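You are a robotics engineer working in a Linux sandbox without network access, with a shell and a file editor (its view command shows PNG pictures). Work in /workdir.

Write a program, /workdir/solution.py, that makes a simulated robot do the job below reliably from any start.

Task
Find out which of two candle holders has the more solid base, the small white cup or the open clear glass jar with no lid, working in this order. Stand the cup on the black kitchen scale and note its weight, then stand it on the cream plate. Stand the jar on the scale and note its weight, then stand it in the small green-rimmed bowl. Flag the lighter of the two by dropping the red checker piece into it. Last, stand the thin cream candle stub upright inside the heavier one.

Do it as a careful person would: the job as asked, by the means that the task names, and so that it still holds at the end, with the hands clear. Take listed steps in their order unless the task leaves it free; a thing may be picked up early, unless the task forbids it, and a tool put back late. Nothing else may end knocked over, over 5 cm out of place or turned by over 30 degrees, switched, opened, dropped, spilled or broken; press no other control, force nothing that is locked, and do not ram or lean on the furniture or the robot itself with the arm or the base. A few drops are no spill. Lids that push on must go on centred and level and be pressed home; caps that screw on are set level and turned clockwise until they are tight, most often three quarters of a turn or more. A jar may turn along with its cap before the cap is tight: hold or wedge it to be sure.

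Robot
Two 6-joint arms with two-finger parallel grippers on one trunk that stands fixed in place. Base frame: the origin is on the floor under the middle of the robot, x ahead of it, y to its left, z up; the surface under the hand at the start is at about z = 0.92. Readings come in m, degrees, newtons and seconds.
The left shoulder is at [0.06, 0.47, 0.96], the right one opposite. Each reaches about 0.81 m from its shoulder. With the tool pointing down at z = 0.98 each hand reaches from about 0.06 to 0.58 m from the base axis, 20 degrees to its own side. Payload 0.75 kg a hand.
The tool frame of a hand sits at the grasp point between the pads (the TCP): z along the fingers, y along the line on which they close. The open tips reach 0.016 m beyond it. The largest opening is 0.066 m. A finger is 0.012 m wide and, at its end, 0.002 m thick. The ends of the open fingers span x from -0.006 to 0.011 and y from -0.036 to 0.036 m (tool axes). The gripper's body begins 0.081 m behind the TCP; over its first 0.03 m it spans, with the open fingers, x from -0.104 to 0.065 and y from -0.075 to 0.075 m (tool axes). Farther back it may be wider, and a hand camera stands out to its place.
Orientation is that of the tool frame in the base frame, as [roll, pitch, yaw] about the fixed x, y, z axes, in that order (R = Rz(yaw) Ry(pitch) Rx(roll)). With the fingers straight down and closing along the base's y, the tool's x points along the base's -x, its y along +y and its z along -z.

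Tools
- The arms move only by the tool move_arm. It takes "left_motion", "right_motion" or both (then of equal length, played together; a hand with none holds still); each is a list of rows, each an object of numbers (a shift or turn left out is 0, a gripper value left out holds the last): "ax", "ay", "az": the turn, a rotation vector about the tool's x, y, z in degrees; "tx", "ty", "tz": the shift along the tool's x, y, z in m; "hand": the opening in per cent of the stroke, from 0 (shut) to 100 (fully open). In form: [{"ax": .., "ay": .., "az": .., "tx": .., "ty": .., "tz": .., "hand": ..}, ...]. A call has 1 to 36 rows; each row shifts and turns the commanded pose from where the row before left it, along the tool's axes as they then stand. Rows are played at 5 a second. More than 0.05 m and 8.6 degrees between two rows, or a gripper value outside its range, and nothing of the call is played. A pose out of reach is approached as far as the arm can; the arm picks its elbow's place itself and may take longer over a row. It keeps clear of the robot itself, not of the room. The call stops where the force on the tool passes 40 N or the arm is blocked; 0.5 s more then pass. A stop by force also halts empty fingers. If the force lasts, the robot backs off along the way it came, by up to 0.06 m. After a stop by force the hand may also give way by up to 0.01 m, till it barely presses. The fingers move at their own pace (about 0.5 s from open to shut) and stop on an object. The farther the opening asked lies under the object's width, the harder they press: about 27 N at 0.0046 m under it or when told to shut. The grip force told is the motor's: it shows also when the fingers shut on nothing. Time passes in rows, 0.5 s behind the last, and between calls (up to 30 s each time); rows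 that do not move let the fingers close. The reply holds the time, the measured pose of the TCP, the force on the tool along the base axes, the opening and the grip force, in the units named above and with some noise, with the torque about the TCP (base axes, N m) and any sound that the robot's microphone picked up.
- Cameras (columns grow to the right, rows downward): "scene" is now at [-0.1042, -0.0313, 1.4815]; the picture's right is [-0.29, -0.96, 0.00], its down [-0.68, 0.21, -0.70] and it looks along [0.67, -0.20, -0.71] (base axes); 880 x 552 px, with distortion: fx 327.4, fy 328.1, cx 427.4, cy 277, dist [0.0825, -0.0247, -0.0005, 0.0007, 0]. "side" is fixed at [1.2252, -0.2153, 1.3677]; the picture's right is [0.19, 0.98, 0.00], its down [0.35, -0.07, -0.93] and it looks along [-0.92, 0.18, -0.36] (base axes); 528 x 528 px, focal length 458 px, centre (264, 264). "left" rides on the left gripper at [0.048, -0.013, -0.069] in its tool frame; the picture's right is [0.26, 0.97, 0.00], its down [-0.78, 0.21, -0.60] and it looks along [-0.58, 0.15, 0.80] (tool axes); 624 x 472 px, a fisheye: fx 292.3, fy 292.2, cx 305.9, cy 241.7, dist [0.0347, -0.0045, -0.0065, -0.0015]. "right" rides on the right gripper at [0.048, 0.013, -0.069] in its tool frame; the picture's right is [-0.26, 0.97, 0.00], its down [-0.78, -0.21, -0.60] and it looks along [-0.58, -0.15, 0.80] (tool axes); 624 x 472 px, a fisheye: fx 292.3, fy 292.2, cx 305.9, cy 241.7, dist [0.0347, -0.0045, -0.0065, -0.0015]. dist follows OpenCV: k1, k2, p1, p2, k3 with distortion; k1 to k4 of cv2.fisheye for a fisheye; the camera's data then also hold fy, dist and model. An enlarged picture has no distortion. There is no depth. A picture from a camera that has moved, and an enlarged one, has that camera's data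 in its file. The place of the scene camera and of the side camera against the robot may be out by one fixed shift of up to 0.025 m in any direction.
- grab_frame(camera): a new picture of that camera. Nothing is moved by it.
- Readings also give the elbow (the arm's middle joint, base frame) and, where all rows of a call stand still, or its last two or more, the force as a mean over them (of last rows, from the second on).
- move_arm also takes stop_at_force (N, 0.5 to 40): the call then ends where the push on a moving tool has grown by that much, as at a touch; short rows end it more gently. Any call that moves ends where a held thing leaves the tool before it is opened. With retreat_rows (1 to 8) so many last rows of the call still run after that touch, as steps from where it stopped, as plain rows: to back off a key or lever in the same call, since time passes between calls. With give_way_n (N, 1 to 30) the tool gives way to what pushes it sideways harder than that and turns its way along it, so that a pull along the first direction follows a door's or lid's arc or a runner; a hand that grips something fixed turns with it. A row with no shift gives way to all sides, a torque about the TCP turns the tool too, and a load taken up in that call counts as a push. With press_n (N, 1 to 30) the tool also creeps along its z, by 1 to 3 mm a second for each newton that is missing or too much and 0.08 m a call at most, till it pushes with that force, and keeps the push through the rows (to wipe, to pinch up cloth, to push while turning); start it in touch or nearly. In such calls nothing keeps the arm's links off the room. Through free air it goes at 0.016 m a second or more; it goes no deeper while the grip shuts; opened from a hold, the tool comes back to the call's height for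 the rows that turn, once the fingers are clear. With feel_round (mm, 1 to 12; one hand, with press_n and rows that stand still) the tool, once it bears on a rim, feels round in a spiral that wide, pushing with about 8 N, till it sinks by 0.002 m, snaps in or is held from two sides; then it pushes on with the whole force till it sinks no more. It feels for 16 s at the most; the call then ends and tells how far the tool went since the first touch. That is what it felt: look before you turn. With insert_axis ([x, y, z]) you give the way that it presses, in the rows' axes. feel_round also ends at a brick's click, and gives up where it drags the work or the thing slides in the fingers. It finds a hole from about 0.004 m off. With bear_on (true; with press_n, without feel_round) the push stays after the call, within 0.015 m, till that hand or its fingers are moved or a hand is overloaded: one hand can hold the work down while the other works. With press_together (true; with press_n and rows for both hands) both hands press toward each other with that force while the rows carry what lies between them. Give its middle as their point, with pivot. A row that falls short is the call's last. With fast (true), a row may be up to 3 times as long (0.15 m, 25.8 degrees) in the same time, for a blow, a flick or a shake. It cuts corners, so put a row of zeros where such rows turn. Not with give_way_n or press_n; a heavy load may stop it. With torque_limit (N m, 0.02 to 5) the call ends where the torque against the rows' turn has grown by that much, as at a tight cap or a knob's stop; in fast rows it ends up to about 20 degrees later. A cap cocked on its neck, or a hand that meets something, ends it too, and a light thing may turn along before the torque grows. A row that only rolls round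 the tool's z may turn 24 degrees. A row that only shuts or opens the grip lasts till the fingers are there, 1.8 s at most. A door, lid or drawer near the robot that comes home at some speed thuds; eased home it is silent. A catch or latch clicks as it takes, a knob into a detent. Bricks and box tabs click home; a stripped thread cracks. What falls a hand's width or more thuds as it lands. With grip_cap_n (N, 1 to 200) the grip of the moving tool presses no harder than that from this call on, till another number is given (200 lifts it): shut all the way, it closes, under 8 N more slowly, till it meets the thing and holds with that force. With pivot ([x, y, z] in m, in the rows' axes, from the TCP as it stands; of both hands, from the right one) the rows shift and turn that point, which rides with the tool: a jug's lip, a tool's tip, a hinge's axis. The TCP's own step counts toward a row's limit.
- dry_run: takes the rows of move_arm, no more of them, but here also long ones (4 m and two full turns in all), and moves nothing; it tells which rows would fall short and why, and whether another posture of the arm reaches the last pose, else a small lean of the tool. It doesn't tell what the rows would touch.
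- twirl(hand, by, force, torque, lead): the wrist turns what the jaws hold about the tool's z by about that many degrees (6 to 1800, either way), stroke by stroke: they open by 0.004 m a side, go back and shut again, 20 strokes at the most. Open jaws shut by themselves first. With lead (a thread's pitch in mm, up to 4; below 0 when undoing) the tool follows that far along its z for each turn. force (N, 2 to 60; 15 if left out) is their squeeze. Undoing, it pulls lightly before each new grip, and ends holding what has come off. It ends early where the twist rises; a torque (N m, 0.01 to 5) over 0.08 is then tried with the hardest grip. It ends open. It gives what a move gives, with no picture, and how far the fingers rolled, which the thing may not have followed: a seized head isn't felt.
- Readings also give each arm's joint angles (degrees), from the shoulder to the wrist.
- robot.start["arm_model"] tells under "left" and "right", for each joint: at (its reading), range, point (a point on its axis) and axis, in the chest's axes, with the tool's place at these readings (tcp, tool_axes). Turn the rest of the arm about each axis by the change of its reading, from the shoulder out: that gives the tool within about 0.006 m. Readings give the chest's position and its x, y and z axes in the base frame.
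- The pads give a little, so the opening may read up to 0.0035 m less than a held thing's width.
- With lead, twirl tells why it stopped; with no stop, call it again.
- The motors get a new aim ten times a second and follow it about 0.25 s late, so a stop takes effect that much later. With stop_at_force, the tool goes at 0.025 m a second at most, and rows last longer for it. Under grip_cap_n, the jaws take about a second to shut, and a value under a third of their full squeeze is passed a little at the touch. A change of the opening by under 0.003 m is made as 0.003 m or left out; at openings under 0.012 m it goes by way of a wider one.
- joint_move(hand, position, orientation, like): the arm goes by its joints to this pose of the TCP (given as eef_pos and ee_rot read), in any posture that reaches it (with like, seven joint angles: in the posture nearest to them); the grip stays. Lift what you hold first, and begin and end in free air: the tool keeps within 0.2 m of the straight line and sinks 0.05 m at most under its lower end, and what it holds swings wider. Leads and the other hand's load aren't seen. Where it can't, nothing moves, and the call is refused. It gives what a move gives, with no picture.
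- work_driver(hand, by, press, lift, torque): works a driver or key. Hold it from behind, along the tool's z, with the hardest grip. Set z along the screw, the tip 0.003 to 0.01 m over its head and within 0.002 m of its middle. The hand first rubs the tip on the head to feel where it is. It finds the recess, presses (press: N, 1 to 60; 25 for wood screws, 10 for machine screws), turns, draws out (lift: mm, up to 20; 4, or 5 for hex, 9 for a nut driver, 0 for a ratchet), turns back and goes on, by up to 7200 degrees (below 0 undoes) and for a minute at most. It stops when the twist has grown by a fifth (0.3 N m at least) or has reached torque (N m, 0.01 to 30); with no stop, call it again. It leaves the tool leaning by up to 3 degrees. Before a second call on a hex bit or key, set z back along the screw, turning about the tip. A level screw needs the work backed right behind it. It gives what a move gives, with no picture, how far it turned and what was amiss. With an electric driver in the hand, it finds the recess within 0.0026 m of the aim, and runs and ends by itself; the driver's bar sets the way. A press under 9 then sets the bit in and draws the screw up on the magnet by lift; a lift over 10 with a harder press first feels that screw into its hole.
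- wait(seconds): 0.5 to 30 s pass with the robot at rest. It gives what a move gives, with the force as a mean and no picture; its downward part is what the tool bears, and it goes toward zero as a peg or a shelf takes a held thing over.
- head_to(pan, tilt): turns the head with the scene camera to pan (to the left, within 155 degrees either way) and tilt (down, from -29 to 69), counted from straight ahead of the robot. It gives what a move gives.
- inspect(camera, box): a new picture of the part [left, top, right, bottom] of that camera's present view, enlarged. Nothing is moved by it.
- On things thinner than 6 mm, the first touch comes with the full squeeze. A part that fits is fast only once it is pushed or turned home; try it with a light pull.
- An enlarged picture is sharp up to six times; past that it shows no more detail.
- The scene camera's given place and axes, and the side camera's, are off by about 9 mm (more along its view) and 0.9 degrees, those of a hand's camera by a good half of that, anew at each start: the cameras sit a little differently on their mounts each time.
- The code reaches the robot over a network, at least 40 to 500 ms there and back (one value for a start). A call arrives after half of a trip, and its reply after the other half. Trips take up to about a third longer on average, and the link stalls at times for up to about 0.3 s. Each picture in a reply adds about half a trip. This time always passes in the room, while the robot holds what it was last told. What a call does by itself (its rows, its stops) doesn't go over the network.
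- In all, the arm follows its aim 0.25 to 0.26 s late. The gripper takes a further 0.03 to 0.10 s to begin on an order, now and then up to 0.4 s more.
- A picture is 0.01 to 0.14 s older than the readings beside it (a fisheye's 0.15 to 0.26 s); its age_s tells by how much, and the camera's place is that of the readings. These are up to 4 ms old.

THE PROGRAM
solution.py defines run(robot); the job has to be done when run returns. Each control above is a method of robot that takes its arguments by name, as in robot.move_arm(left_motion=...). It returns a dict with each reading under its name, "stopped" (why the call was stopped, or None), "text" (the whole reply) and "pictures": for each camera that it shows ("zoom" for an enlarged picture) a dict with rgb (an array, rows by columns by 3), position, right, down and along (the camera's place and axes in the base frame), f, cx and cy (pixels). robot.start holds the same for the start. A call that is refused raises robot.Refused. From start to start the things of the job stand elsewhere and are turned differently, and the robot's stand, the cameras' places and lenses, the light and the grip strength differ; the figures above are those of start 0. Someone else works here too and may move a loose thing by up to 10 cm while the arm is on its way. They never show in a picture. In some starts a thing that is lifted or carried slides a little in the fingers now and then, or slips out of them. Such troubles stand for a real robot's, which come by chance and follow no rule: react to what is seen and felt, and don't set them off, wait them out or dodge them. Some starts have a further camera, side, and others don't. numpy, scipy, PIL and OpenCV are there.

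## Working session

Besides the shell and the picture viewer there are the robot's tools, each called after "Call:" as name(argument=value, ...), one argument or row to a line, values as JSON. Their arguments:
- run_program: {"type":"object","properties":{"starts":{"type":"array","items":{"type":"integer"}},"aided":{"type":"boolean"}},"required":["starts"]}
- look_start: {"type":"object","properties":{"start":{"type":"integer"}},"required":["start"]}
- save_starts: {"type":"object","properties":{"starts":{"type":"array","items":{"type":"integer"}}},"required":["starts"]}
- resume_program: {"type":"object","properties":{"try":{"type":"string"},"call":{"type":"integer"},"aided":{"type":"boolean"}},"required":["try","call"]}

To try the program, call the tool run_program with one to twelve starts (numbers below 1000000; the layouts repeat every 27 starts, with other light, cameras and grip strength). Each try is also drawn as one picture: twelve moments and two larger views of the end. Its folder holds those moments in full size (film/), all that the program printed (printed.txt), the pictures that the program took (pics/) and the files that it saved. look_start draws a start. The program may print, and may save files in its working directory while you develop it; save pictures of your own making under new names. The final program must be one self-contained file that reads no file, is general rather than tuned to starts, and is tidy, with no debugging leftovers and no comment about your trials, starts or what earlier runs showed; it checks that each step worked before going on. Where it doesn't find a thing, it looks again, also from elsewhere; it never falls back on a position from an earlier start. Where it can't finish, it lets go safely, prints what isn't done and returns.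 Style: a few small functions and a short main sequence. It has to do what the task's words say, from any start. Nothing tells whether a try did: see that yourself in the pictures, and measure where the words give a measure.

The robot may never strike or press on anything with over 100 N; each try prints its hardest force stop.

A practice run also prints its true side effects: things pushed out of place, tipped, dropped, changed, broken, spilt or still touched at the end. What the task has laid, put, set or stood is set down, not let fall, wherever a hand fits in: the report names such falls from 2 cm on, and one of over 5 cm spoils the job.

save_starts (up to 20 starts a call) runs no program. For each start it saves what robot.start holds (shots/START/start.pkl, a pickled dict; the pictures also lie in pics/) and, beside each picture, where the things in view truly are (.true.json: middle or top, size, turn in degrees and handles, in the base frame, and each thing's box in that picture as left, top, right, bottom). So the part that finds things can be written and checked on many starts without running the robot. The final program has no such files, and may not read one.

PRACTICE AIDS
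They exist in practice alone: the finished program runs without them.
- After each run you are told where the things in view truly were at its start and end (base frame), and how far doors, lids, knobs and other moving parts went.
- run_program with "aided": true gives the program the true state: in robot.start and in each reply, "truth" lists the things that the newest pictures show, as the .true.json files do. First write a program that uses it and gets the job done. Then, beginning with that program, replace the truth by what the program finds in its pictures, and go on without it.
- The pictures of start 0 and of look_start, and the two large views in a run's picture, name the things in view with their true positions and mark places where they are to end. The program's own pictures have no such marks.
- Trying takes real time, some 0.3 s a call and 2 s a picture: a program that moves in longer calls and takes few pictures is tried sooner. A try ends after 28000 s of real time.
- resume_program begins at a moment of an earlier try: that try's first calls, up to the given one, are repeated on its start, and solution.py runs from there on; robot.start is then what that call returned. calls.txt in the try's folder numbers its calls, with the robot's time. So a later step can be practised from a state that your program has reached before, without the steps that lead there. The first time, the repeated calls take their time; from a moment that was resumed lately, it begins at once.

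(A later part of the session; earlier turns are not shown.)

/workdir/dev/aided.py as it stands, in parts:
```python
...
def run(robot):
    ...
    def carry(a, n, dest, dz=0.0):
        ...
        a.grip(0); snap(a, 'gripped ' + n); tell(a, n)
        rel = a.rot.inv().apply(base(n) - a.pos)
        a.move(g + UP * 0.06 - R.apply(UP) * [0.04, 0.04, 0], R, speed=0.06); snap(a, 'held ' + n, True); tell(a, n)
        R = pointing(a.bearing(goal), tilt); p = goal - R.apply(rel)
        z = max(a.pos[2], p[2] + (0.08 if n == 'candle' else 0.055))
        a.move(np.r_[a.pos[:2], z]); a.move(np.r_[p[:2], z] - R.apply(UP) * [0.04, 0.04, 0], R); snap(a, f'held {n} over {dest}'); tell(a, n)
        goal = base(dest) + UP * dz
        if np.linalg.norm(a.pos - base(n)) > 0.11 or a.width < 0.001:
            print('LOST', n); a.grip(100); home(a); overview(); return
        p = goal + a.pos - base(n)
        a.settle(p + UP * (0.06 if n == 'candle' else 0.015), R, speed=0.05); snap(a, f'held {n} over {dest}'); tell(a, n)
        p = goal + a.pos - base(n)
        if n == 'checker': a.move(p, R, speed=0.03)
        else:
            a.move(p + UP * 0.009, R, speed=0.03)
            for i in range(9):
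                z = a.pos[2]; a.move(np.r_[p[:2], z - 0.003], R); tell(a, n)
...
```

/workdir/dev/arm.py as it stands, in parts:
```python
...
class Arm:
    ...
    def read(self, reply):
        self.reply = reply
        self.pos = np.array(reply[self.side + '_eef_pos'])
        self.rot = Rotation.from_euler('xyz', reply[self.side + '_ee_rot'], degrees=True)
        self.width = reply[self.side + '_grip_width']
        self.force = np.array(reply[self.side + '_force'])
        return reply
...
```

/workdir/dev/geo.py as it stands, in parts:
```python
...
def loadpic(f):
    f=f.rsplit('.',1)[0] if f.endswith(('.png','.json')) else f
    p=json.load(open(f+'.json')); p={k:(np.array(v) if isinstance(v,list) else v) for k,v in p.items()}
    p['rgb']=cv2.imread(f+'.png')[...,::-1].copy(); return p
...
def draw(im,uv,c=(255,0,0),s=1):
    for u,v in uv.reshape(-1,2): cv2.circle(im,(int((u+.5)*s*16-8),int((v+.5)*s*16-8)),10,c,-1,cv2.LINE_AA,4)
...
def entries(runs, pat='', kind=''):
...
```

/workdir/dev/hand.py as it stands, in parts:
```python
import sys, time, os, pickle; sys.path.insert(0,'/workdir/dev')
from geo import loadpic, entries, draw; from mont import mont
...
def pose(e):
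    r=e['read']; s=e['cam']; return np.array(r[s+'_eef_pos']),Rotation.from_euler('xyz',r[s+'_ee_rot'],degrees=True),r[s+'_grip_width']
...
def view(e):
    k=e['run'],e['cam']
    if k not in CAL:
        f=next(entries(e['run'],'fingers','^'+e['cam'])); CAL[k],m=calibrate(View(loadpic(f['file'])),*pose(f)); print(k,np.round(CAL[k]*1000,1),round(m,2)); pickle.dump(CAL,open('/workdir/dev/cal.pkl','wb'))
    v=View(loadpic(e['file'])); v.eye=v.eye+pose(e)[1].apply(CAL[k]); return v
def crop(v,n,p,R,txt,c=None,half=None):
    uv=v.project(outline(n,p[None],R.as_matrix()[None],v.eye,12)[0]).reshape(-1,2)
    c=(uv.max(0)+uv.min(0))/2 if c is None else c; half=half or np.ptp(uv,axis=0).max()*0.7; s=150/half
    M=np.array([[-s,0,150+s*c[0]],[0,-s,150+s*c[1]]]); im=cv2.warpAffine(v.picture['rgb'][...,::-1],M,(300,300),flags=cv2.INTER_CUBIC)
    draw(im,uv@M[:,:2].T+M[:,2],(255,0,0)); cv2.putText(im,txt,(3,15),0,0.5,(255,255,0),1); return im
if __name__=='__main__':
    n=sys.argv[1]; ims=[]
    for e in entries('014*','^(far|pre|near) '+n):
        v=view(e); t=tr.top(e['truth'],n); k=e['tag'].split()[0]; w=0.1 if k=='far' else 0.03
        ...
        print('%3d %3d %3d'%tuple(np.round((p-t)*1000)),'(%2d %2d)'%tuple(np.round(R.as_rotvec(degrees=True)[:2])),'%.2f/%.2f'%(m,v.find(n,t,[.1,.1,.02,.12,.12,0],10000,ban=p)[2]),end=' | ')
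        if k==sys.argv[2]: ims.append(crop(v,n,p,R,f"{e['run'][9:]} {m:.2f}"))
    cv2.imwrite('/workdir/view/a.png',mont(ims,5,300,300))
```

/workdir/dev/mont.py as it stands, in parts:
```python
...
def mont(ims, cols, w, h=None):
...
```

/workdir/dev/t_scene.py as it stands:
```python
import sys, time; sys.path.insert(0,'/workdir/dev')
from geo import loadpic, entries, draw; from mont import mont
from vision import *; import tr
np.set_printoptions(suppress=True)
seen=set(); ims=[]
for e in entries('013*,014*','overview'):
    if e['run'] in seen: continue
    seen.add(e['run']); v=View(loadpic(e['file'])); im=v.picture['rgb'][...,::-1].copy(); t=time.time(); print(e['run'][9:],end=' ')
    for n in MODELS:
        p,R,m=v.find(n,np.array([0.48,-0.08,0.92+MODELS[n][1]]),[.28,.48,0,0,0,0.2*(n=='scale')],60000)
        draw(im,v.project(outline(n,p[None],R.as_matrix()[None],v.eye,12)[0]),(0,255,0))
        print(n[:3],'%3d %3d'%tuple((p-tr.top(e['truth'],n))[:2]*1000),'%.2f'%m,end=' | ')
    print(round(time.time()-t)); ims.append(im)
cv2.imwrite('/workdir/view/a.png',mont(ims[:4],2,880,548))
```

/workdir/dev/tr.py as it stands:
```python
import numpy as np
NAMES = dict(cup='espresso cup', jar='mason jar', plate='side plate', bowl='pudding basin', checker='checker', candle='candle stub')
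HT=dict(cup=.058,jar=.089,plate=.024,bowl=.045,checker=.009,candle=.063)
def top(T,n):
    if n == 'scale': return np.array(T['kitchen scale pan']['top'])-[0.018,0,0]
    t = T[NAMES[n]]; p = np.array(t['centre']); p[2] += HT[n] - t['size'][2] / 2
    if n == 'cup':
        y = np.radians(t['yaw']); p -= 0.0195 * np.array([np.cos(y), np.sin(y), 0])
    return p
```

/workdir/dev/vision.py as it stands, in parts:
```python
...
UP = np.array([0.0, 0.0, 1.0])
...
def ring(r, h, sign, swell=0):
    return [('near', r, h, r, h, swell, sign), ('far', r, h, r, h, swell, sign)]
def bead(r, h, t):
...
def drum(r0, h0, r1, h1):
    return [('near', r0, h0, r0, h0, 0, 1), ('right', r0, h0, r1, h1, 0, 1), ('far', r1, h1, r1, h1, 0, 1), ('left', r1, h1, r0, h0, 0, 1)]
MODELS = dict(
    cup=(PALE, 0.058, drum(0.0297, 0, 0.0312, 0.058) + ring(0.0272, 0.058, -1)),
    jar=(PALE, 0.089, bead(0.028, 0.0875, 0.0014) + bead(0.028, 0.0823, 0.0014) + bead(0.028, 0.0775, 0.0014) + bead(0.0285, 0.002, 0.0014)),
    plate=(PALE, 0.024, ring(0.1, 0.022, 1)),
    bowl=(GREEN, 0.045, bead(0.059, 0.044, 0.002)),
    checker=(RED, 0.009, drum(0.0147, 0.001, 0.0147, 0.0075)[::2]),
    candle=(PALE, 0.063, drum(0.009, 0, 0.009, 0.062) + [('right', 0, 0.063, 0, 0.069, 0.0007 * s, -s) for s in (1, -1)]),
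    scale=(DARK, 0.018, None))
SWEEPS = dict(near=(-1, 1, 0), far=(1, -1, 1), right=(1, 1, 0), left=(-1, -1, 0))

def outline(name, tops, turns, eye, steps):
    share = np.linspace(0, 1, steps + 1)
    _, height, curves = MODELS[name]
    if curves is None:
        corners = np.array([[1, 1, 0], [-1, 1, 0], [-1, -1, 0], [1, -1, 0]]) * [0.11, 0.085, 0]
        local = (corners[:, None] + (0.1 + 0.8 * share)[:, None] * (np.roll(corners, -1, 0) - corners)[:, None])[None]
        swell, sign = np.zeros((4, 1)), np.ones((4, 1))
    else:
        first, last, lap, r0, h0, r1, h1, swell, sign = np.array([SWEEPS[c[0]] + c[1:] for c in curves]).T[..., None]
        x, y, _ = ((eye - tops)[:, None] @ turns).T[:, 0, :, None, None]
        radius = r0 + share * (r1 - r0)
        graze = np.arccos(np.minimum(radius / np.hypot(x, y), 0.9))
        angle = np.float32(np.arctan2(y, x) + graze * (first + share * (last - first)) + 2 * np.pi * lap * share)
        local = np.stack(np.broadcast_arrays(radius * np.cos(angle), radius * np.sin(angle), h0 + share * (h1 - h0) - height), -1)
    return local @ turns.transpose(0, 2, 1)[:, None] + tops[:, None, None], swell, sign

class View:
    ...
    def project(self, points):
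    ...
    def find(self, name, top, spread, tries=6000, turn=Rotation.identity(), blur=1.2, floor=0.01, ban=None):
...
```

View /workdir/view/a.png

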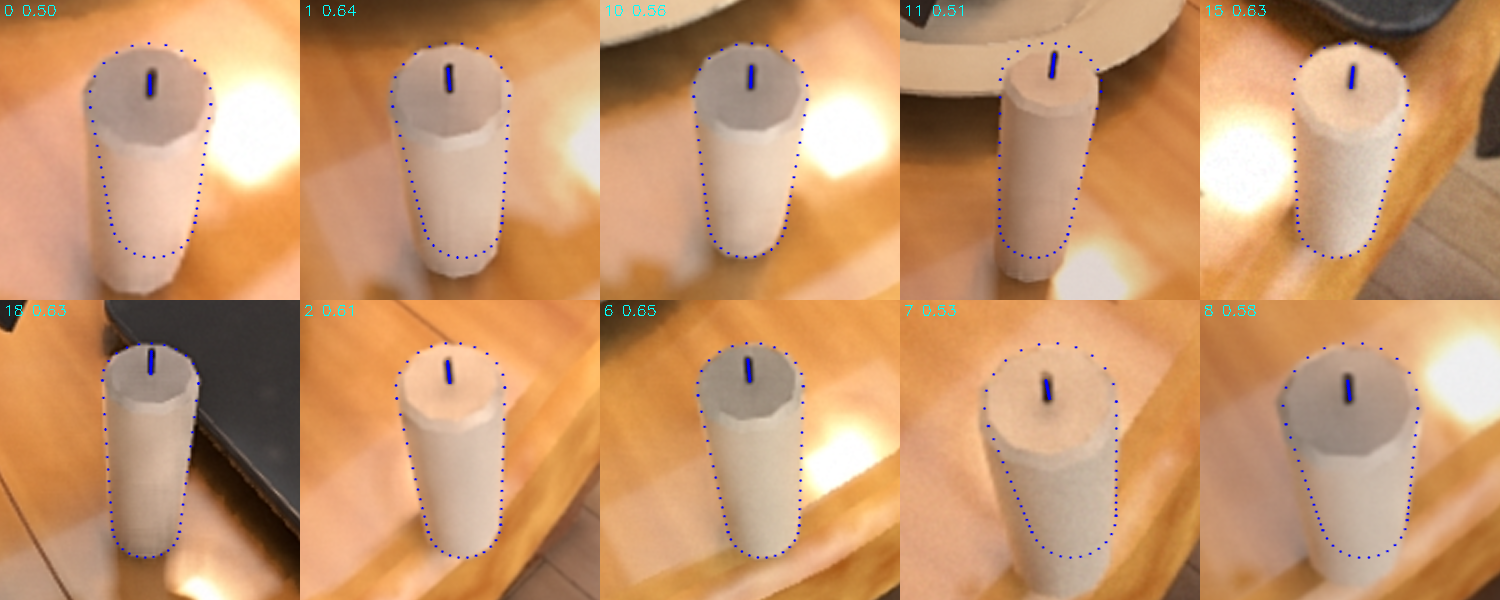

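```bash
cd /workdir; sed -i "s/drum(0.009, 0, 0.009, 0.062) + \[/drum(0.009, 0, 0.009, 0.0615) + [('near', 0.0083, 0.063, 0.0083, 0.063, 0, 0)] * 2 + [/" dev/vision.py; cat > dev/hand2.py <<'E'
from hand import *
def sview(e,skew):
    v=view(e); pos,rot,_=pose(e); C=rot*skew*rot.inv(); v.eye=pos+C.apply(v.eye-pos); v.axes=C.apply(v.axes); return v
if __name__=='__main__':
  SK={}; ims=[]
  for e in entries('014*','^(far|pre|near) '):
    k,n=e['tag'].split(); key=e['run'],e['cam']; skew=SK.get(key,Rotation.identity()); big=n in ('cup','jar')
    if big and k=='far' or e['cam']!=sys.argv[1]: continue
    v=sview(e,skew); t=tr.top(e['truth'],n); pos,rot,_=pose(e); a=.14 if big else .03
    p,R,m=v.find(n,t,[.03,.03,.015,a,a,0],10000)
    if k=='near' and not big: ims.append(crop(v,n,p,R,f"{e['run'][9:]} {m:.2f}"))
    if key not in SK: print('\n'+e['run'][9:],end=' ')
    if big: p=pos+R.inv().apply(p-pos); SK[key]=rot.inv()*R.inv()*rot*skew
    print(n[:3],'%3d%3d%3d'%tuple(np.round((p-t)*1000)),'(%2d%2d)'%tuple(np.round(R.as_rotvec(degrees=True)[:2])) if big else '%.2f'%m,end='|')
  cv2.imwrite('/workdir/view/a.png',mont(ims,5,300,300))
E
python3 dev/hand2.py right;  python3 dev/hand2.py left
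```

```text
0 cup  -2  0  1 ( 0-2)|cup  -1  1  1 ( 0 0)|jar   1  1  2 ( 0 2)|jar   1  1  2 ( 0 0)|jar   1  1  3 ( 0 1)|jar   0  1  3 ( 0 0)|che  -2  1  6 0.74|che   0  0  1 0.74|che   0  0  0 0.71|
1 cup  -5  9  1 (-3-4)|cup  -4 10  1 ( 0 0)|jar   0  5  1 ( 0 1)|jar  -1  6  2 ( 0 0)|jar   0  4  0 ( 0 0)|jar  -1  5  1 ( 0 0)|che   4 -1  2 0.63|che   3  1  1 0.74|che   2  2 -1 0.76|
10 jar   5 -6 -4 (-3 2)|jar   4 -5 -3 ( 0 0)|jar   6 -7 -2 ( 0 0)|jar   4 -6 -2 ( 0 0)|che   5 -9 -1 0.77|che   6 -7 -5 0.75|che   6 -7 -5 0.75|
11 cup  -5  1  3 ( 4-2)|cup  -4  1  3 ( 0 0)|cup  -6 -3  3 ( 1 1)|cup  -5 -2  3 ( 0 0)|jar  -1  1  2 (-1 1)|jar  -2  1  4 ( 0 0)|jar  -5  2  4 ( 0 0)|jar  -4  2  4 ( 0 0)|che  -2  3  7 0.70|che  -2  3  2 0.74|che  -2  3  1 0.78|
15 cup   0 -2  0 ( 2 2)|cup   0 -1  0 ( 0 0)|jar   0 -1  1 (-1 0)|jar   0  0  1 ( 0 0)|jar   0 -1  1 ( 0 0)|jar   2 -1  1 ( 0 0)|che   0 -2  6 0.62|che   1 -1  2 0.67|che   1 -1  1 0.69|
18 cup  -4  4 -3 (-4-5)|cup  -2  5 -1 ( 0 1)|jar   1  1 -1 ( 0 1)|jar   0  2 -1 ( 0 0)|jar   1  2  0 ( 0 0)|jar   1  2  0 ( 0 0)|che   2 -4  7 0.65|che   3 -3  1 0.69|che   3 -2 -1 0.74|
2 cup  -3 -1  3 ( 2-1)|cup  -2 -1  2 ( 0 0)|jar   1  0  2 ( 0 1)|jar   0  0  3 ( 0 0)|jar  -1  1  3 ( 0-1)|jar  -1  1  3 ( 0 0)|che  -1  1  2 0.55|che  -1  1  1 0.58|che   0  1  1 0.72|
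6 jar  -2  3  6 ( 1-1)|jar  -3  3  7 ( 0 0)|jar  -3  5  6 ( 0 0)|jar  -4  4  8 ( 1 0)|che  -2  3  9 0.71|che  -2  5  4 0.74|che  -2  6  3 0.74|
7 cup  -9 12  4 (-3-5)|cup  -9 13  4 ( 0 0)|jar  -1  6  3 (-1 0)|jar  -1  6  3 ( 0 1)|jar  -1  7  2 ( 0 0)|jar  -2  8  2 ( 0 0)|che   6 -3  7 0.66|che   5  1  1 0.77|che   5  2  0 0.73|
8 jar   1  0  2 ( 1 1)|jar   0  0  2 ( 0 0)|jar  -2  1  3 ( 0 0)|jar  -1  1  3 ( 0 0)|che  -5  1 10 0.65|che  -2  1  2 0.67|che  -2  1  1 0.72|
0 cup  -4  1  2 (-3-1)|cup  -3 -1  3 ( 1 0)|can  -6  2 15 0.51|can   1 -5 -8 0.45|can   2 -5 -6 0.42|
1 cup  -1  8 -4 (-1 1)|cup   0  8 -4 ( 0 0)|can  -3  9 12 0.53|can   4  4 -9 0.48|can   3  3 -4 0.53|
10 cup  -2  1  1 (-1-2)|cup  -1  1  1 ( 0 0)|cup  -2  0  1 ( 1 0)|cup  -1  1  0 ( 0 0)|can  -9  1 10 0.50|can  -4  1  4 0.41|can   1 -1 -3 0.46|
11 can  -3  9  9 0.29|
11 can  -3  7  5 0.37|
11 can   0  3  1 0.41|
15 cup  -1 -2  3 (-4 1)|cup  -1 -4  3 ( 0 0)|can  -2  3 15 0.50|can  -4 -1 12 0.51|can  -2 -6  3 0.50|
18 cup  -1  5  1 (-2-1)|cup   1  4  1 ( 1 1)|can  -9  2  5 0.31|can  -5  5 10 0.46|can   0  2  2 0.50|
2 cup   3 12 -1 (-2 3)|cup   5 12 -1 ( 0 1)|can -10 10 13 0.46|can  -9 10 12 0.39|can  -7  9  7 0.48|
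6 cup  -1  5 -1 (-1 0)|cup   1  5  1 ( 0 0)|cup  -1  5  2 ( 0 0)|cup   1  4  2 ( 0-1)|can -12  4 15 0.45|can  -7  4  8 0.45|can  -3  3  4 0.49|
7 cup  -2 13 -1 (-2 3)|cup   0 13 -2 ( 0 0)|can -12 11 11 0.48|can  -9 10  8 0.42|can  -3  6 -6 0.44|
8 cup  -3  5  2 (-4 2)|cup  -3  5  2 ( 0 0)|cup  -4  5  2 (-1-1)|cup  -3  4  2 ( 1 0)|can -12  0 12 0.44|can  -9  0 10 0.45|can  -3 -4 -4 0.48|
```

```bash
cd /workdir
cat > dev/t_slide.py <<'E'
from hand import *
last=None
for e in entries('014*','^(gripped|held|set|released|after) ','^(left|right)'):
    k,n=e['tag'].split()[:2]; pos,rot,w=pose(e); t=tr.top(e['truth'],n)
    if k=='gripped': print('\n'+e['run'][9:],n[:3],'t%2d'%np.degrees(np.arccos(-rot.apply(UP)[2])),end=' '); r0=rot.inv().apply(t-pos)
    d=rot.apply(rot.inv().apply(t-pos)-r0)*1000
    if k in('released','after'): print(k[0],e['truth'][tr.NAMES[n]]['tilt'],end=' ')
    elif k in ('gripped','set') or len(e['tag'].split())==2: print(k[0],'%d,%d/%d w%.1f'%(np.hypot(*d[:2]),d[2],e['truth'][tr.NAMES[n]]['tilt'],w*1000),end='|')
print()
for e in entries('014*18','^(far|pre|near|gripped) jar'): print(e['tag'],e['read']['time'],np.round(tr.top(e['truth'],'jar'),3),np.round(pose(e)[0],3))
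E
python3 dev/t_slide.py
```

```text
0 cup t23 g 0,0/1 w5.9|h 0,-1/1 w5.9|s 0,-1/1 w5.6|r 0 a 0 
0 cup t41 g 0,0/1 w7.0|h 1,0/1 w6.6|s 0,0/2 w6.6|r 0 a 0 
0 jar t34 g 0,0/2 w5.6|h 1,0/2 w5.6|s 0,0/3 w5.3|r 0 a 0 
0 jar t20 g 0,0/6 w4.6|h 0,1/6 w4.6|s 0,1/7 w4.6|r 0 a 0 
0 che t 6 g 0,0/0 w28.7|h 0,0/1 w28.7|s 0,0/0 w28.7|r 0 a 0 
0 can t 5 g 0,0/2 w17.1|h 0,0/2 w17.1|s 0,0/0 w17.1|r 0 a 0 
1 cup t48 g 0,0/4 w6.8|h 3,-1/7 w6.5|s 0,0/8 w6.5|r 0 a 0 
1 cup t38 g 0,0/3 w5.1|h 0,0/2 w5.1|s 1,0/4 w5.1|r 0 a 0 
1 jar t31 g 0,0/5 w3.7|h 1,0/5 w3.7|s 1,0/6 w3.7|r 0 a 0 
1 jar t19 g 0,0/1 w3.1|h 0,0/1 w3.1|s 1,-1/1 w3.1|r 0 a 0 
1 che t 5 g 0,0/0 w28.2|h 1,0/0 w28.2|s 1,-1/1 w28.2|r 1 a 0 
1 can t 6 g 0,0/2 w17.3|h 0,0/2 w17.3|s 0,0/2 w17.3|r 0 a 0 
10 cup t34 g 0,0/1 w6.5|h 0,-1/1 w6.2|s 1,-1/2 w6.2|r 0 a 0 
10 cup t19 g 0,0/0 w5.5|h 0,0/2 w5.2|s 1,0/1 w5.2|r 0 a 0 
10 jar t30 g 0,0/5 w3.4|h 18,-52/0 w0.0|
10 jar t27 g 0,0/6 w3.4|h 19,-50/0 w0.0|
10 che t27 g 0,0/1 w28.1|h 1,0/0 w28.1|s 2,0/0 w28.1|r 0 a 0 
10 can t 5 g 0,0/0 w17.4|h 1,0/0 w17.4|s 0,0/1 w17.4|r 0 a 0 
11 cup t26 g 0,0/10 w4.2|h 0,0/9 w4.2|s 1,1/10 w4.2|r 0 a 0 
11 cup t41 g 0,0/11 w6.5|h 3,0/11 w6.3|s 1,0/11 w6.3|r 0 a 0 
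11 jar t22 g 0,0/11 w3.2|h 1,0/11 w3.2|s 2,1/11 w3.2|r 3 a 0 
11 jar t19 g 0,0/2 w4.2|h 2,1/4 w4.2|s 1,1/5 w4.0|r 0 a 0 
11 che t 6 g 0,0/0 w28.1|h 0,0/1 w28.1|s 4,0/1 w28.1|r 0 a 0 
11 can t24 g 0,0/1 w17.0|h 0,0/1 w17.0|s 0,0/0 w17.0|r 0 a 0 
15 cup t58 g 0,0/3 w6.2|h 4,-4/6 w5.4|s 6,-6/8 w4.3|r 0 a 0 
15 cup t20 g 0,0/1 w5.7|h 1,-2/3 w5.4|s 2,0/1 w5.4|r 0 a 0 
15 jar t19 g 0,0/7 w5.1|h 0,0/7 w5.1|s 1,1/8 w5.1|r 0 a 0 
15 jar t19 g 0,0/2 w3.8|h 0,0/2 w3.8|s 0,0/1 w3.8|r 0 a 0 
15 che t 5 g 0,0/0 w28.1|h 1,0/0 w28.1|s 1,0/0 w28.1|r 0 a 0 
15 can t 5 g 0,0/3 w16.5|h 0,0/3 w16.5|s 4,0/2 w16.2|r 1 a 1 
18 cup t41 g 0,0/5 w6.4|h 4,-2/9 w6.0|s 3,-1/9 w6.0|r 0 a 0 
18 cup t38 g 0,0/4 w5.9|h 0,0/3 w5.8|s 0,0/4 w5.6|r 0 a 0 
18 jar t19 g 0,0/0 w0.0|h 12,-58/0 w0.0|
18 jar t20 g 0,0/1 w4.4|h 1,0/1 w4.4|s 2,0/1 w4.4|r 0 a 0 
18 che t 6 g 0,0/1 w28.4|h 2,0/0 w28.3|s 0,0/1 w28.3|r 0 a 0 
18 can t16 g 0,0/4 w17.8|h 0,0/4 w17.8|s 0,0/2 w17.4|r 0 a 0 
2 cup t42 g 0,0/1 w6.8|h 0,-1/2 w6.8|s 1,0/1 w6.6|r 0 a 0 
2 cup t37 g 0,0/4 w5.5|h 1,0/4 w5.5|s 1,1/4 w5.5|r 0 a 0 
2 jar t35 g 0,0/7 w4.2|h 0,0/8 w4.2|s 1,1/8 w4.2|r 0 a 0 
2 jar t20 g 0,0/6 w2.7|h 1,0/6 w2.7|s 1,0/6 w2.6|r 0 a 0 
2 che t 5 g 0,0/0 w28.5|h 0,0/0 w28.5|s 1,-1/1 w28.5|r 0 a 0 
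2 can t 6 g 0,0/3 w17.3|h 1,0/3 w17.0|s 2,1/5 w17.2|r 6 a 0 
6 cup t26 g 0,0/3 w6.0|h 0,0/3 w6.0|s 1,-1/3 w6.0|r 0 a 0 
6 cup t19 g 0,0/7 w4.7|h 0,0/6 w4.4|s 2,1/6 w4.4|r 0 a 0 
6 jar t37 g 0,0/10 w4.4|h 1,0/9 w4.4|s 3,0/10 w4.4|r 0 a 0 
6 jar t26 g 0,0/6 w3.4|h 1,0/5 w3.4|s 2,0/6 w3.4|r 0 a 0 
6 che t 6 g 0,0/0 w27.8|h 1,0/1 w27.6|s 4,0/0 w27.6|r 1 a 0 
6 can t 6 g 0,0/1 w17.4|h 0,0/1 w17.4|s 2,0/1 w17.4|r 0 a 0 
7 cup t51 g 0,0/9 w7.8|h 1,-1/13 w7.0|s 4,0/18 w6.0|r 5 a 0 
7 cup t20 g 0,0/6 w4.7|h 2,0/6 w4.7|s 2,0/7 w4.7|r 0 a 0 
7 jar t20 g 0,0/2 w2.3|h 1,0/3 w2.3|s 2,0/3 w2.1|r 0 a 0 
7 jar t19 g 0,0/2 w4.2|h 2,0/3 w4.2|s 2,0/2 w4.2|r 0 a 0 
7 che t 6 g 0,0/3 w26.3|h 1,1/4 w26.0|s 1,1/4 w26.0|r 2 a 0 
7 can t 5 g 0,0/6 w16.9|h 1,0/6 w16.9|s 4,0/5 w16.9|r 3 a 0 
8 cup t33 g 0,0/5 w6.4|h 1,0/5 w6.4|s 0,0/5 w6.4|r 0 a 0 
8 cup t20 g 0,0/7 w4.2|h 1,0/7 w4.2|s 1,1/7 w4.2|r 0 a 0 
8 jar t31 g 0,0/7 w6.1|h 0,0/7 w6.1|s 0,0/7 w6.1|r 0 a 0 
8 jar t20 g 0,0/1 w3.8|h 1,0/1 w3.8|s 0,1/2 w3.8|r 0 a 0 
8 che t 6 g 0,0/1 w28.5|h 1,0/1 w28.5|s 0,0/1 w28.5|r 0 a 0 
8 can t 6 g 0,0/2 w17.0|h 0,0/2 w17.0|s 3,0/2 w17.0|r 1 a 0 
far jar 92.1 [ 0.54  -0.224  1.008] [ 0.501 -0.217  1.188]
pre jar 94.9 [ 0.54  -0.224  1.008] [ 0.519 -0.204  1.083]
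near jar 97.5 [ 0.598 -0.259  1.008] [ 0.527 -0.201  1.041]
gripped jar 100.3 [ 0.598 -0.259  1.008] [ 0.528 -0.2    1.007]
far jar 114.5 [ 0.598 -0.259  1.008] [ 0.542 -0.257  1.173]
pre jar 119.2 [ 0.598 -0.259  1.008] [ 0.58  -0.237  1.081]
near jar 123.7 [ 0.598 -0.259  1.008] [ 0.587 -0.234  1.036]
gripped jar 127.5 [ 0.597 -0.26   1.01 ] [ 0.589 -0.234  1.008]
```

```bash
cd /workdir; cat > dev/hand3.py <<'E'
from hand2 import *
import collections
SK={}; ims=collections.defaultdict(list); out=collections.defaultdict(str); prev=None; OFF={}
for e in entries('014*','^(near|held|after) ','^(left|right)'):
    w=e['tag'].split(); k,n=w[:2]; key=e['run'],e['cam']; skew=SK.get(key,Rotation.identity()); pos,rot,width=pose(e); off=OFF.get(key,0)
    first=prev!=e['tag']; prev=e['tag']
    if not first or k=='held' and width<.001: continue
    v=sview(e,skew)
    if k=='near':
        if n in('cup','jar') :
            t=tr.top(e['truth'],n); p,R,m=v.find(n,t,[.03,.03,.015,.14,.14,0],10000); SK[key]=rot.inv()*R.inv()*rot*skew; OFF[key]=pos+R.inv().apply(p-pos)-t
        continue
    if k=='held' and len(w)>2: n=w[3]; sp=[.11,.11,.012,.04,.04,.2*(n=='scale')]; N=30000
    elif k=='held': sp=[.012,.012,.012,.3,.3,0]; N=10000
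    else: sp=[.02,.02,.006,.04,.04,0]; N=10000
    t=tr.top(e['truth'],n)+off; p,R,m=v.find(n,t,sp,N)
    f=v.find(n,t,np.maximum(sp,[.07,.07,0,0,0,0]),N,ban=p)[2]
    out[e['tag']]+='%s:%d,%d,%d %d/%d | '%(e['run'][9:],*np.round((p-t)*1000),m*100,f*100)
    ims[e['tag']].append(crop(v,n,p,R,f"{e['run'][9:]} {m:.2f}"))
for k in out: print(k,'\n  ',out[k]); cv2.imwrite('/workdir/view/'+k.replace(' ','_')+'.png',mont(ims[k],5,300,300))
E
time python3 dev/hand3.py
```

```text
held cup 
   0:1,0,1 47/15 | 0:-1,0,3 40/16 | 1:2,-4,-2 44/19 | 1:3,-2,-1 38/20 | 10:1,1,1 47/16 | 10:1,-1,0 50/15 | 11:-5,2,-2 47/14 | 11:-4,5,-3 36/25 | 15:2,5,0 32/34 | 15:-3,-1,1 47/14 | 18:1,-5,0 45/15 | 18:1,-3,-2 34/24 | 2:4,3,0 39/28 | 2:0,-3,-2 39/31 | 6:2,-1,0 43/18 | 6:0,-1,-2 41/11 | 7:1,-6,-1 41/15 | 7:-2,-1,-2 43/19 | 8:0,-3,0 46/17 | 8:-5,-2,-1 43/13 | 
held cup over scale 
   0:1,-2,-4 37/31 | 1:2,0,-3 32/26 | 10:-3,1,-4 32/24 | 11:-4,0,-4 32/28 | 15:4,4,-1 22/19 | 18:6,-2,-5 34/29 | 2:5,0,-5 36/30 | 6:-1,1,-3 37/28 | 7:-1,2,-2 35/25 | 8:-1,-2,-3 31/23 | 
after cup on scale 
   0:-1,0,1 74/12 | 1:-3,0,0 65/11 | 10:-2,1,-1 70/10 | 11:-3,-1,0 74/14 | 15:0,-2,0 44/11 | 18:1,-1,-1 69/13 | 2:0,0,-1 67/12 | 6:-2,0,1 69/12 | 7:-2,2,1 62/13 | 8:0,1,0 65/9 | 
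held cup over plate 
   0:81,24,11 17/19 | 1:67,10,10 21/20 | 10:-6,0,0 21/14 | 11:0,-1,0 24/18 | 15:79,-95,-2 23/17 | 18:89,39,12 19/22 | 2:-8,0,-2 24/14 | 6:-9,-1,-5 25/23 | 7:-9,-6,-2 30/15 | 8:-6,-4,-1 24/15 | 
after cup on plate 
   0:-2,1,0 61/10 | 1:-1,-2,1 59/13 | 10:-2,-1,1 64/19 | 11:-1,0,-1 59/8 | 15:0,3,0 55/16 | 18:-4,0,-1 58/13 | 2:-5,0,-1 57/12 | 6:-4,-2,-3 61/14 | 7:-6,-5,-1 63/18 | 8:-3,-3,0 66/14 | 
held jar 
   0:0,2,-1 36/17 | 0:-3,3,-1 37/9 | 1:-2,2,0 38/10 | 1:-1,0,0 32/9 | 11:-5,6,-3 31/9 | 11:-3,4,-2 35/8 | 15:-4,5,0 37/9 | 15:-3,2,0 39/10 | 18:0,-1,-1 30/12 | 2:-7,4,0 33/16 | 2:-5,2,-1 35/11 | 6:-4,5,-1 29/22 | 6:-3,2,-1 37/9 | 7:-1,-2,-1 25/12 | 7:2,-2,-2 30/7 | 8:-4,3,-1 39/9 | 8:-1,1,-2 38/8 | 
held jar over scale 
   0:0,1,-4 52/29 | 1:3,0,-5 51/30 | 11:-5,3,-3 43/29 | 15:1,0,-5 48/26 | 2:1,1,-4 47/31 | 6:0,2,-3 48/27 | 7:0,3,-6 46/25 | 8:2,0,-5 50/31 | 
after jar on scale 
   0:-1,1,0 41/10 | 1:-1,-1,0 36/8 | 11:-3,0,-1 35/8 | 15:1,0,0 36/9 | 2:-1,1,0 42/10 | 6:-1,1,2 43/9 | 7:-1,1,-1 34/8 | 8:-1,1,0 39/10 | 
held jar over bowl 
   0:0,0,1 65/20 | 1:1,-2,3 57/21 | 11:2,0,2 59/19 | 15:-3,0,2 62/17 | 18:0,-4,1 58/24 | 2:-1,0,0 62/18 | 6:0,-1,-1 63/19 | 7:2,-4,3 62/23 | 8:-1,1,1 60/21 | 
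after jar on bowl 
   0:1,-1,-3 23/12 | 1:3,-4,-2 24/11 | 11:3,-2,-3 24/11 | 15:-1,1,-2 25/10 | 18:2,-4,-2 28/12 | 2:1,-1,-3 23/11 | 6:3,-1,-3 30/10 | 7:4,-4,-2 27/14 | 8:0,1,-2 22/12 | 
held checker 
   0:2,-1,-4 70/31 | 1:4,-4,-4 68/27 | 10:3,-2,-3 72/41 | 11:3,2,-5 71/33 | 15:0,1,-3 70/33 | 18:3,-4,-3 66/30 | 2:2,1,-4 71/25 | 6:3,3,-7 68/30 | 7:7,-6,-4 67/24 | 8:0,1,-5 71/28 | 
held checker over jar 
   0:0,-1,0 32/28 | 1:-30,-4,2 30/27 | 10:0,0,-1 28/9 | 11:6,-2,0 29/29 | 15:0,1,0 32/25 | 18:-34,-6,0 31/31 | 2:2,-2,-2 28/27 | 6:4,-2,-3 32/29 | 7:5,-6,-2 30/27 | 8:-35,-1,2 33/31 | 
after checker on jar 
   0:-1,-1,2 43/32 | 1:2,-5,-1 50/40 | 10:-1,1,-6 29/24 | 11:7,-3,-3 72/28 | 15:1,0,-2 42/34 | 18:2,-5,-5 50/34 | 2:-1,-2,6 46/33 | 6:3,-2,-6 43/36 | 7:7,-7,-6 49/45 | 8:1,1,0 44/28 | 
held candle 
   0:11,-8,-12 36/27 | 1:6,-8,-3 41/23 | 10:9,-7,-9 38/31 | 11:3,0,-1 40/16 | 15:2,-9,-6 42/25 | 18:-7,0,4 47/23 | 2:-9,-7,3 48/18 | 6:0,-3,-2 42/32 | 7:-5,-8,0 40/21 | 8:1,-9,-5 43/23 | 
held candle over cup 
   0:0,0,2 58/19 | 1:-1,-2,8 61/17 | 10:-2,-1,4 61/20 | 11:-1,6,1 50/16 | 15:-2,4,1 55/24 | 18:-4,-1,2 50/18 | 2:-10,-7,4 55/22 | 6:-5,-3,2 59/21 | 7:-5,-9,5 59/15 | 8:-2,-4,3 66/20 | 
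after candle on cup 
   0:-2,0,6 43/26 | 1:-1,-3,6 41/19 | 10:-3,-1,6 41/22 | 11:-4,7,6 47/22 | 15:3,-2,-4 45/13 | 18:-6,-1,6 42/23 | 2:-11,-7,6 40/26 | 6:-7,-2,6 41/19 | 7:-6,-9,6 43/18 | 8:-3,-4,6 45/25 | 
real	1m25.196s
user	1m54.929s
sys	0m1.543s
```

```bash
cd /workdir; python3 -c "
import cv2,numpy as np
cv2.imwrite('view/a.png',np.vstack([cv2.imread('view/%s.png'%n)[:300] for n in ('held_cup_over_plate','held_checker_over_jar','after_checker_on_jar','after_candle_on_cup')]))"
```

```text
(no output)
```

View /workdir/view/a.png

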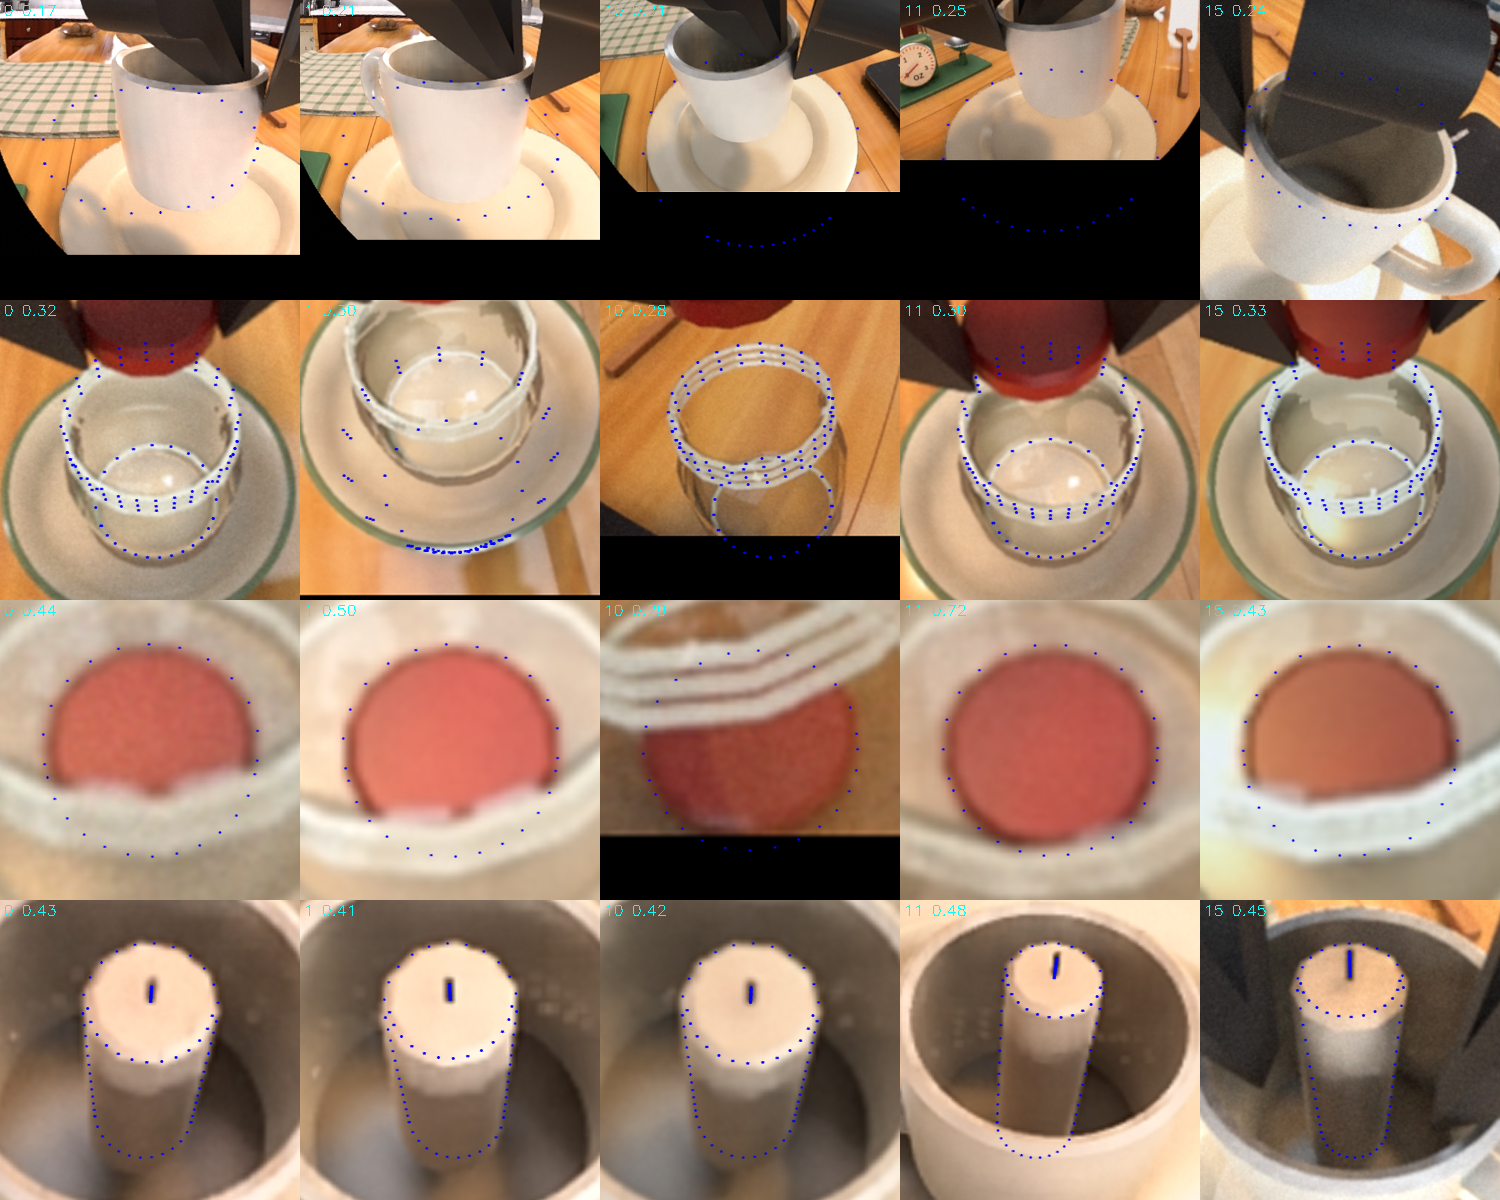

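```bash
cd /workdir; python3 - <<'E'
s=open('dev/vision.py').read()
s=s.replace("[('near', r, h, r, h, swell, sign), ('far', r, h, r, h, swell, sign)]","[('half', r, h, r, h, swell, sign), ('rest', r, h, r, h, swell, sign)]")
s=s.replace("SWEEPS = dict(near=(-1, 1, 0), far=(1, -1, 1), right=(1, 1, 0), left=(-1, -1, 0))","SWEEPS = dict(near=(-1, 1, 0, 0), far=(1, -1, 0, 2), right=(1, 1, 0, 0), left=(-1, -1, 0, 0), half=(0,0,0,1), rest=(0,0,1,2))")
s=s.replace("first, last, lap, r0","first, last, lap0, lap1, r0").replace("2 * np.pi * lap * share","np.pi * (lap0 + share * (lap1 - lap0))").replace("np.hypot(x, y), 0.9)","np.hypot(x, y), 0.6)")
s=s.replace("drum(0.009, 0, 0.009, 0.0615) + [('near', 0.0083, 0.063, 0.0083, 0.063, 0, 0)] * 2","drum(0.009, 0, 0.009, 0.0625) + [('near', 0.0088, 0.063, 0.0088, 0.063, 0, 0)]")
open('dev/vision.py','w').write(s)
E
cat > dev/t_scene.py <<'E'
import sys, time; sys.path.insert(0,'/workdir/dev')
from geo import loadpic, entries, draw; from mont import mont
from vision import *; import tr
np.set_printoptions(suppress=True)
import collections; seen=collections.Counter(); ims=[]; fl=float(sys.argv[2])
for e in entries('013*,014*','overview'):
    seen[e['run']]+=1
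    if seen[e['run']]!=int(sys.argv[1]): continue
    v=View(loadpic(e['file'])); im=v.picture['rgb'][...,::-1].copy(); t=time.time(); print(e['run'][9:],end=' ')
    for n in ('scale','plate','cup','jar','bowl','checker','candle'):
        T=tr.top(e['truth'],n); a=(n,np.array([0.48,-0.08,0.92+MODELS[n][1]]),[.28,.48,.03 if n=='scale' else .01,0,0,0.2*(n=='scale')],40000)
        p,R,m=v.find(*a,floor=fl); q,Q,f=v.find(*a,ban=p,floor=fl)
        draw(im,v.project(outline(n,p[None],R.as_matrix()[None],v.eye,12)[0]),(0,255,0)); draw(im,v.project(outline(n,q[None],Q.as_matrix()[None],v.eye,12)[0]),(255,0,0))
        if n=='scale': v.eye=v.eye+T-p; print('%3d%4d%4d'%tuple((p-T)*1000),end=' ')
        else: p=v.eye+(p-v.eye)*(T[2]-v.eye[2])/(p[2]-v.eye[2]); print(n[:3],'%3d%3d'%tuple((p-T)[:2]*1000),end=' ')
        print('%d/%d'%(m*100,f*100),end='|')
    print(round(time.time()-t)); ims.append(im)
cv2.imwrite('/workdir/view/a.png',mont(ims[-4:],2,880,548))
E
export OMP_NUM_THREADS=1 OPENBLAS_NUM_THREADS=1; python3 dev/t_scene.py 1 0.01 > /tmp/a.txt & python3 dev/t_scene.py 1 0.03 >/tmp/b.txt; wait; cat /tmp/a.txt /tmp/b.txt
```

```text
3  14   8 -15 73/36|pla  -3  3 80/26|cup   5  0 47/41|jar   8 -4 32/16|bow  -1 -3 40/19|che   0 -6 68/49|can  -4  2 53/16|5
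0 -13  -5  16 68/31|pla  -2 -8 80/22|cup   0 -4 52/40|jar  -2 -3 27/18|bow  -1  0 47/18|che   3  0 63/50|can   2 -9 47/20|5
1 -20  -5 -11 73/36|pla  -2 -5 85/21|cup   2  0 55/41|jar   3  1 28/16|bow   3  3 42/16|che 443-11 50/58|can   1 -6 51/19|5
10 -24   0 -14 72/39|pla  -3  0 83/19|cup   1  2 55/43|jar   4  1 28/18|bow   6  0 42/20|che   7 -5 72/49|can   0  0 49/17|5
11  -5   2  18 72/38|pla   1-10 65/21|cup   0 -4 47/37|jar   0 -1 30/18|bow   1  6 47/18|che   9  0 71/48|can   6-12 40/23|5
15  20   8 -12 72/32|pla  -2  1 75/24|cup   7  1 54/40|jar   7 -3 31/15|bow   0 -1 42/19|che   0 -2 74/48|can  -4  0 52/18|5
18  -2  -4   8 66/34|pla  -1 -8 75/21|cup   0 -2 50/42|jar   2  0 31/19|bow   2  3 47/16|che   4  0 72/42|can   1 -4 51/18|5
2   0  -3  10 69/29|pla   0 -6 76/22|cup   1 -2 51/43|jar   1  0 33/19|bow   0  5 32/16|che   6  1 48/45|can   2 -5 50/18|5
6  -6  16  -5 64/38|pla   6  0 77/25|cup   6  0 53/42|jar   2 -2 29/17|bow  -2  1 50/19|che   1  0 74/51|can   6  1 52/20|5
7 -20 -16  -8 72/43|pla   2 -2 83/20|cup   1 -5 53/41|jar   1 -5 38/16|bow   0 -2 50/18|che  -1 -1 68/44|can   6  3 42/16|5
8  -8 -12   8 66/35|pla  -1 -1 78/24|cup   4  0 51/40|jar   7  0 32/16|bow   4  0 43/20|che   5 -1 69/50|can   0 -1 50/15|5
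3   2   8  -5 57/26|pla   0 -1 73/18|cup   4  0 41/36|jar   7  0 29/15|bow   2  0 36/12|che 389 37 44/65|can   2 -1 46/13|5
0 -13  -5  16 59/28|pla  -2 -8 73/18|cup  -1 -3 46/32|jar  -2 -3 22/16|bow   0  0 40/14|che   2  2 59/38|can   2 -8 45/15|5
1 -19  -5 -12 63/32|pla  -2 -4 78/18|cup   2  0 49/34|jar   3  0 23/15|bow   3  1 38/12|che   4  0 40/39|can   2 -5 47/14|5
10 -23   0 -15 65/30|pla  -3  1 76/16|cup   2  2 48/35|jar   5  2 22/16|bow   6  0 36/12|che   6 -5 59/36|can   0  1 43/13|5
11  -4   2  18 62/31|pla   1-11 58/18|cup  -1 -4 42/32|jar   0 -1 26/16|bow   0  6 40/12|che  10  0 55/41|can   5-12 36/16|5
15  20   8 -13 62/26|pla  -2  1 68/20|cup   7  1 47/35|jar   7 -3 28/13|bow   0 -2 35/11|che  -1 -2 60/42|can  -3  0 46/16|5
18  -3  -4   9 56/27|pla  -1 -8 68/18|cup   0 -2 44/34|jar   1  0 26/17|bow   1  4 40/13|che   4  0 62/32|can   1 -4 42/14|5
2   0  -3  10 58/27|pla   0 -6 70/18|cup   0 -2 45/34|jar   1 -1 27/16|bow  -2  5 18/12|che   6  0 50/35|can   2 -5 45/15|5
6  -5  16  -6 55/31|pla   6  0 71/20|cup   5 -1 46/34|jar   2 -2 23/16|bow  -3  1 37/11|che   1  0 62/38|can   6  2 43/12|4
7 -21 -16  -6 63/30|pla   2 -3 76/18|cup   0 -5 47/35|jar   1 -4 34/15|bow  -1 -1 40/12|che  -1  0 59/38|can   5  2 50/14|5
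8  -8 -12   9 56/27|pla  -1 -1 69/17|cup   3  0 42/34|jar   7  0 28/15|bow   4  0 31/12|che   4 -1 60/44|can   0 -1 45/12|5
```

```bash
cd /workdir; cat > dev/t_col.py <<'E'
from hand import *
import collections; seen=collections.Counter(); ims=[]
es=[e for e in entries('014*t0,014*t8,014*t10','overview|pre candle|near checker|after checker')]
for e in es:
    seen[e['run'],e['tag']]+=1
    if seen[e['run'],e['tag']]>1: continue
    rgb=cv2.GaussianBlur(loadpic(e['file'])['rgb'].astype(np.float32),None,1.2)+1; warm=rgb[...,1]-rgb[...,2]; wood=np.median(rgb[warm>np.percentile(warm,85)],0)
    r,g,b=np.moveaxis(rgb/wood,-1,0); print(e['run'],e['tag'],np.round(wood))
    o=(rgb*0.4).astype(np.uint8); o[(b>1.5*r)&(r>0.35)]=(200,200,255); o[(g<0.8*r)&(r>0.3)]=(255,200,0); o[(g<0.7*r)&(r>0.3)]=(255,0,0); ims.append(o[...,::-1].copy())
cv2.imwrite('view/a.png',mont(ims,4,440,330))
E
python3 dev/t_col.py
```

```text
014_start0 overview [205. 136.  69.]
014_start0 near checker [235. 156.  76.]
014_start0 after checker on jar [239. 161.  81.]
014_start0 pre candle [246. 160.  80.]
014_start10 overview [182. 116.  56.]
014_start10 near checker [223. 150.  75.]
014_start10 after checker on jar [216. 144.  71.]
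014_start10 pre candle [229. 154.  76.]
014_start8 overview [248. 136.  62.]
014_start8 near checker [223. 154.  78.]
014_start8 after checker on jar [237. 165.  85.]
014_start8 pre candle [204. 139.  69.]
```

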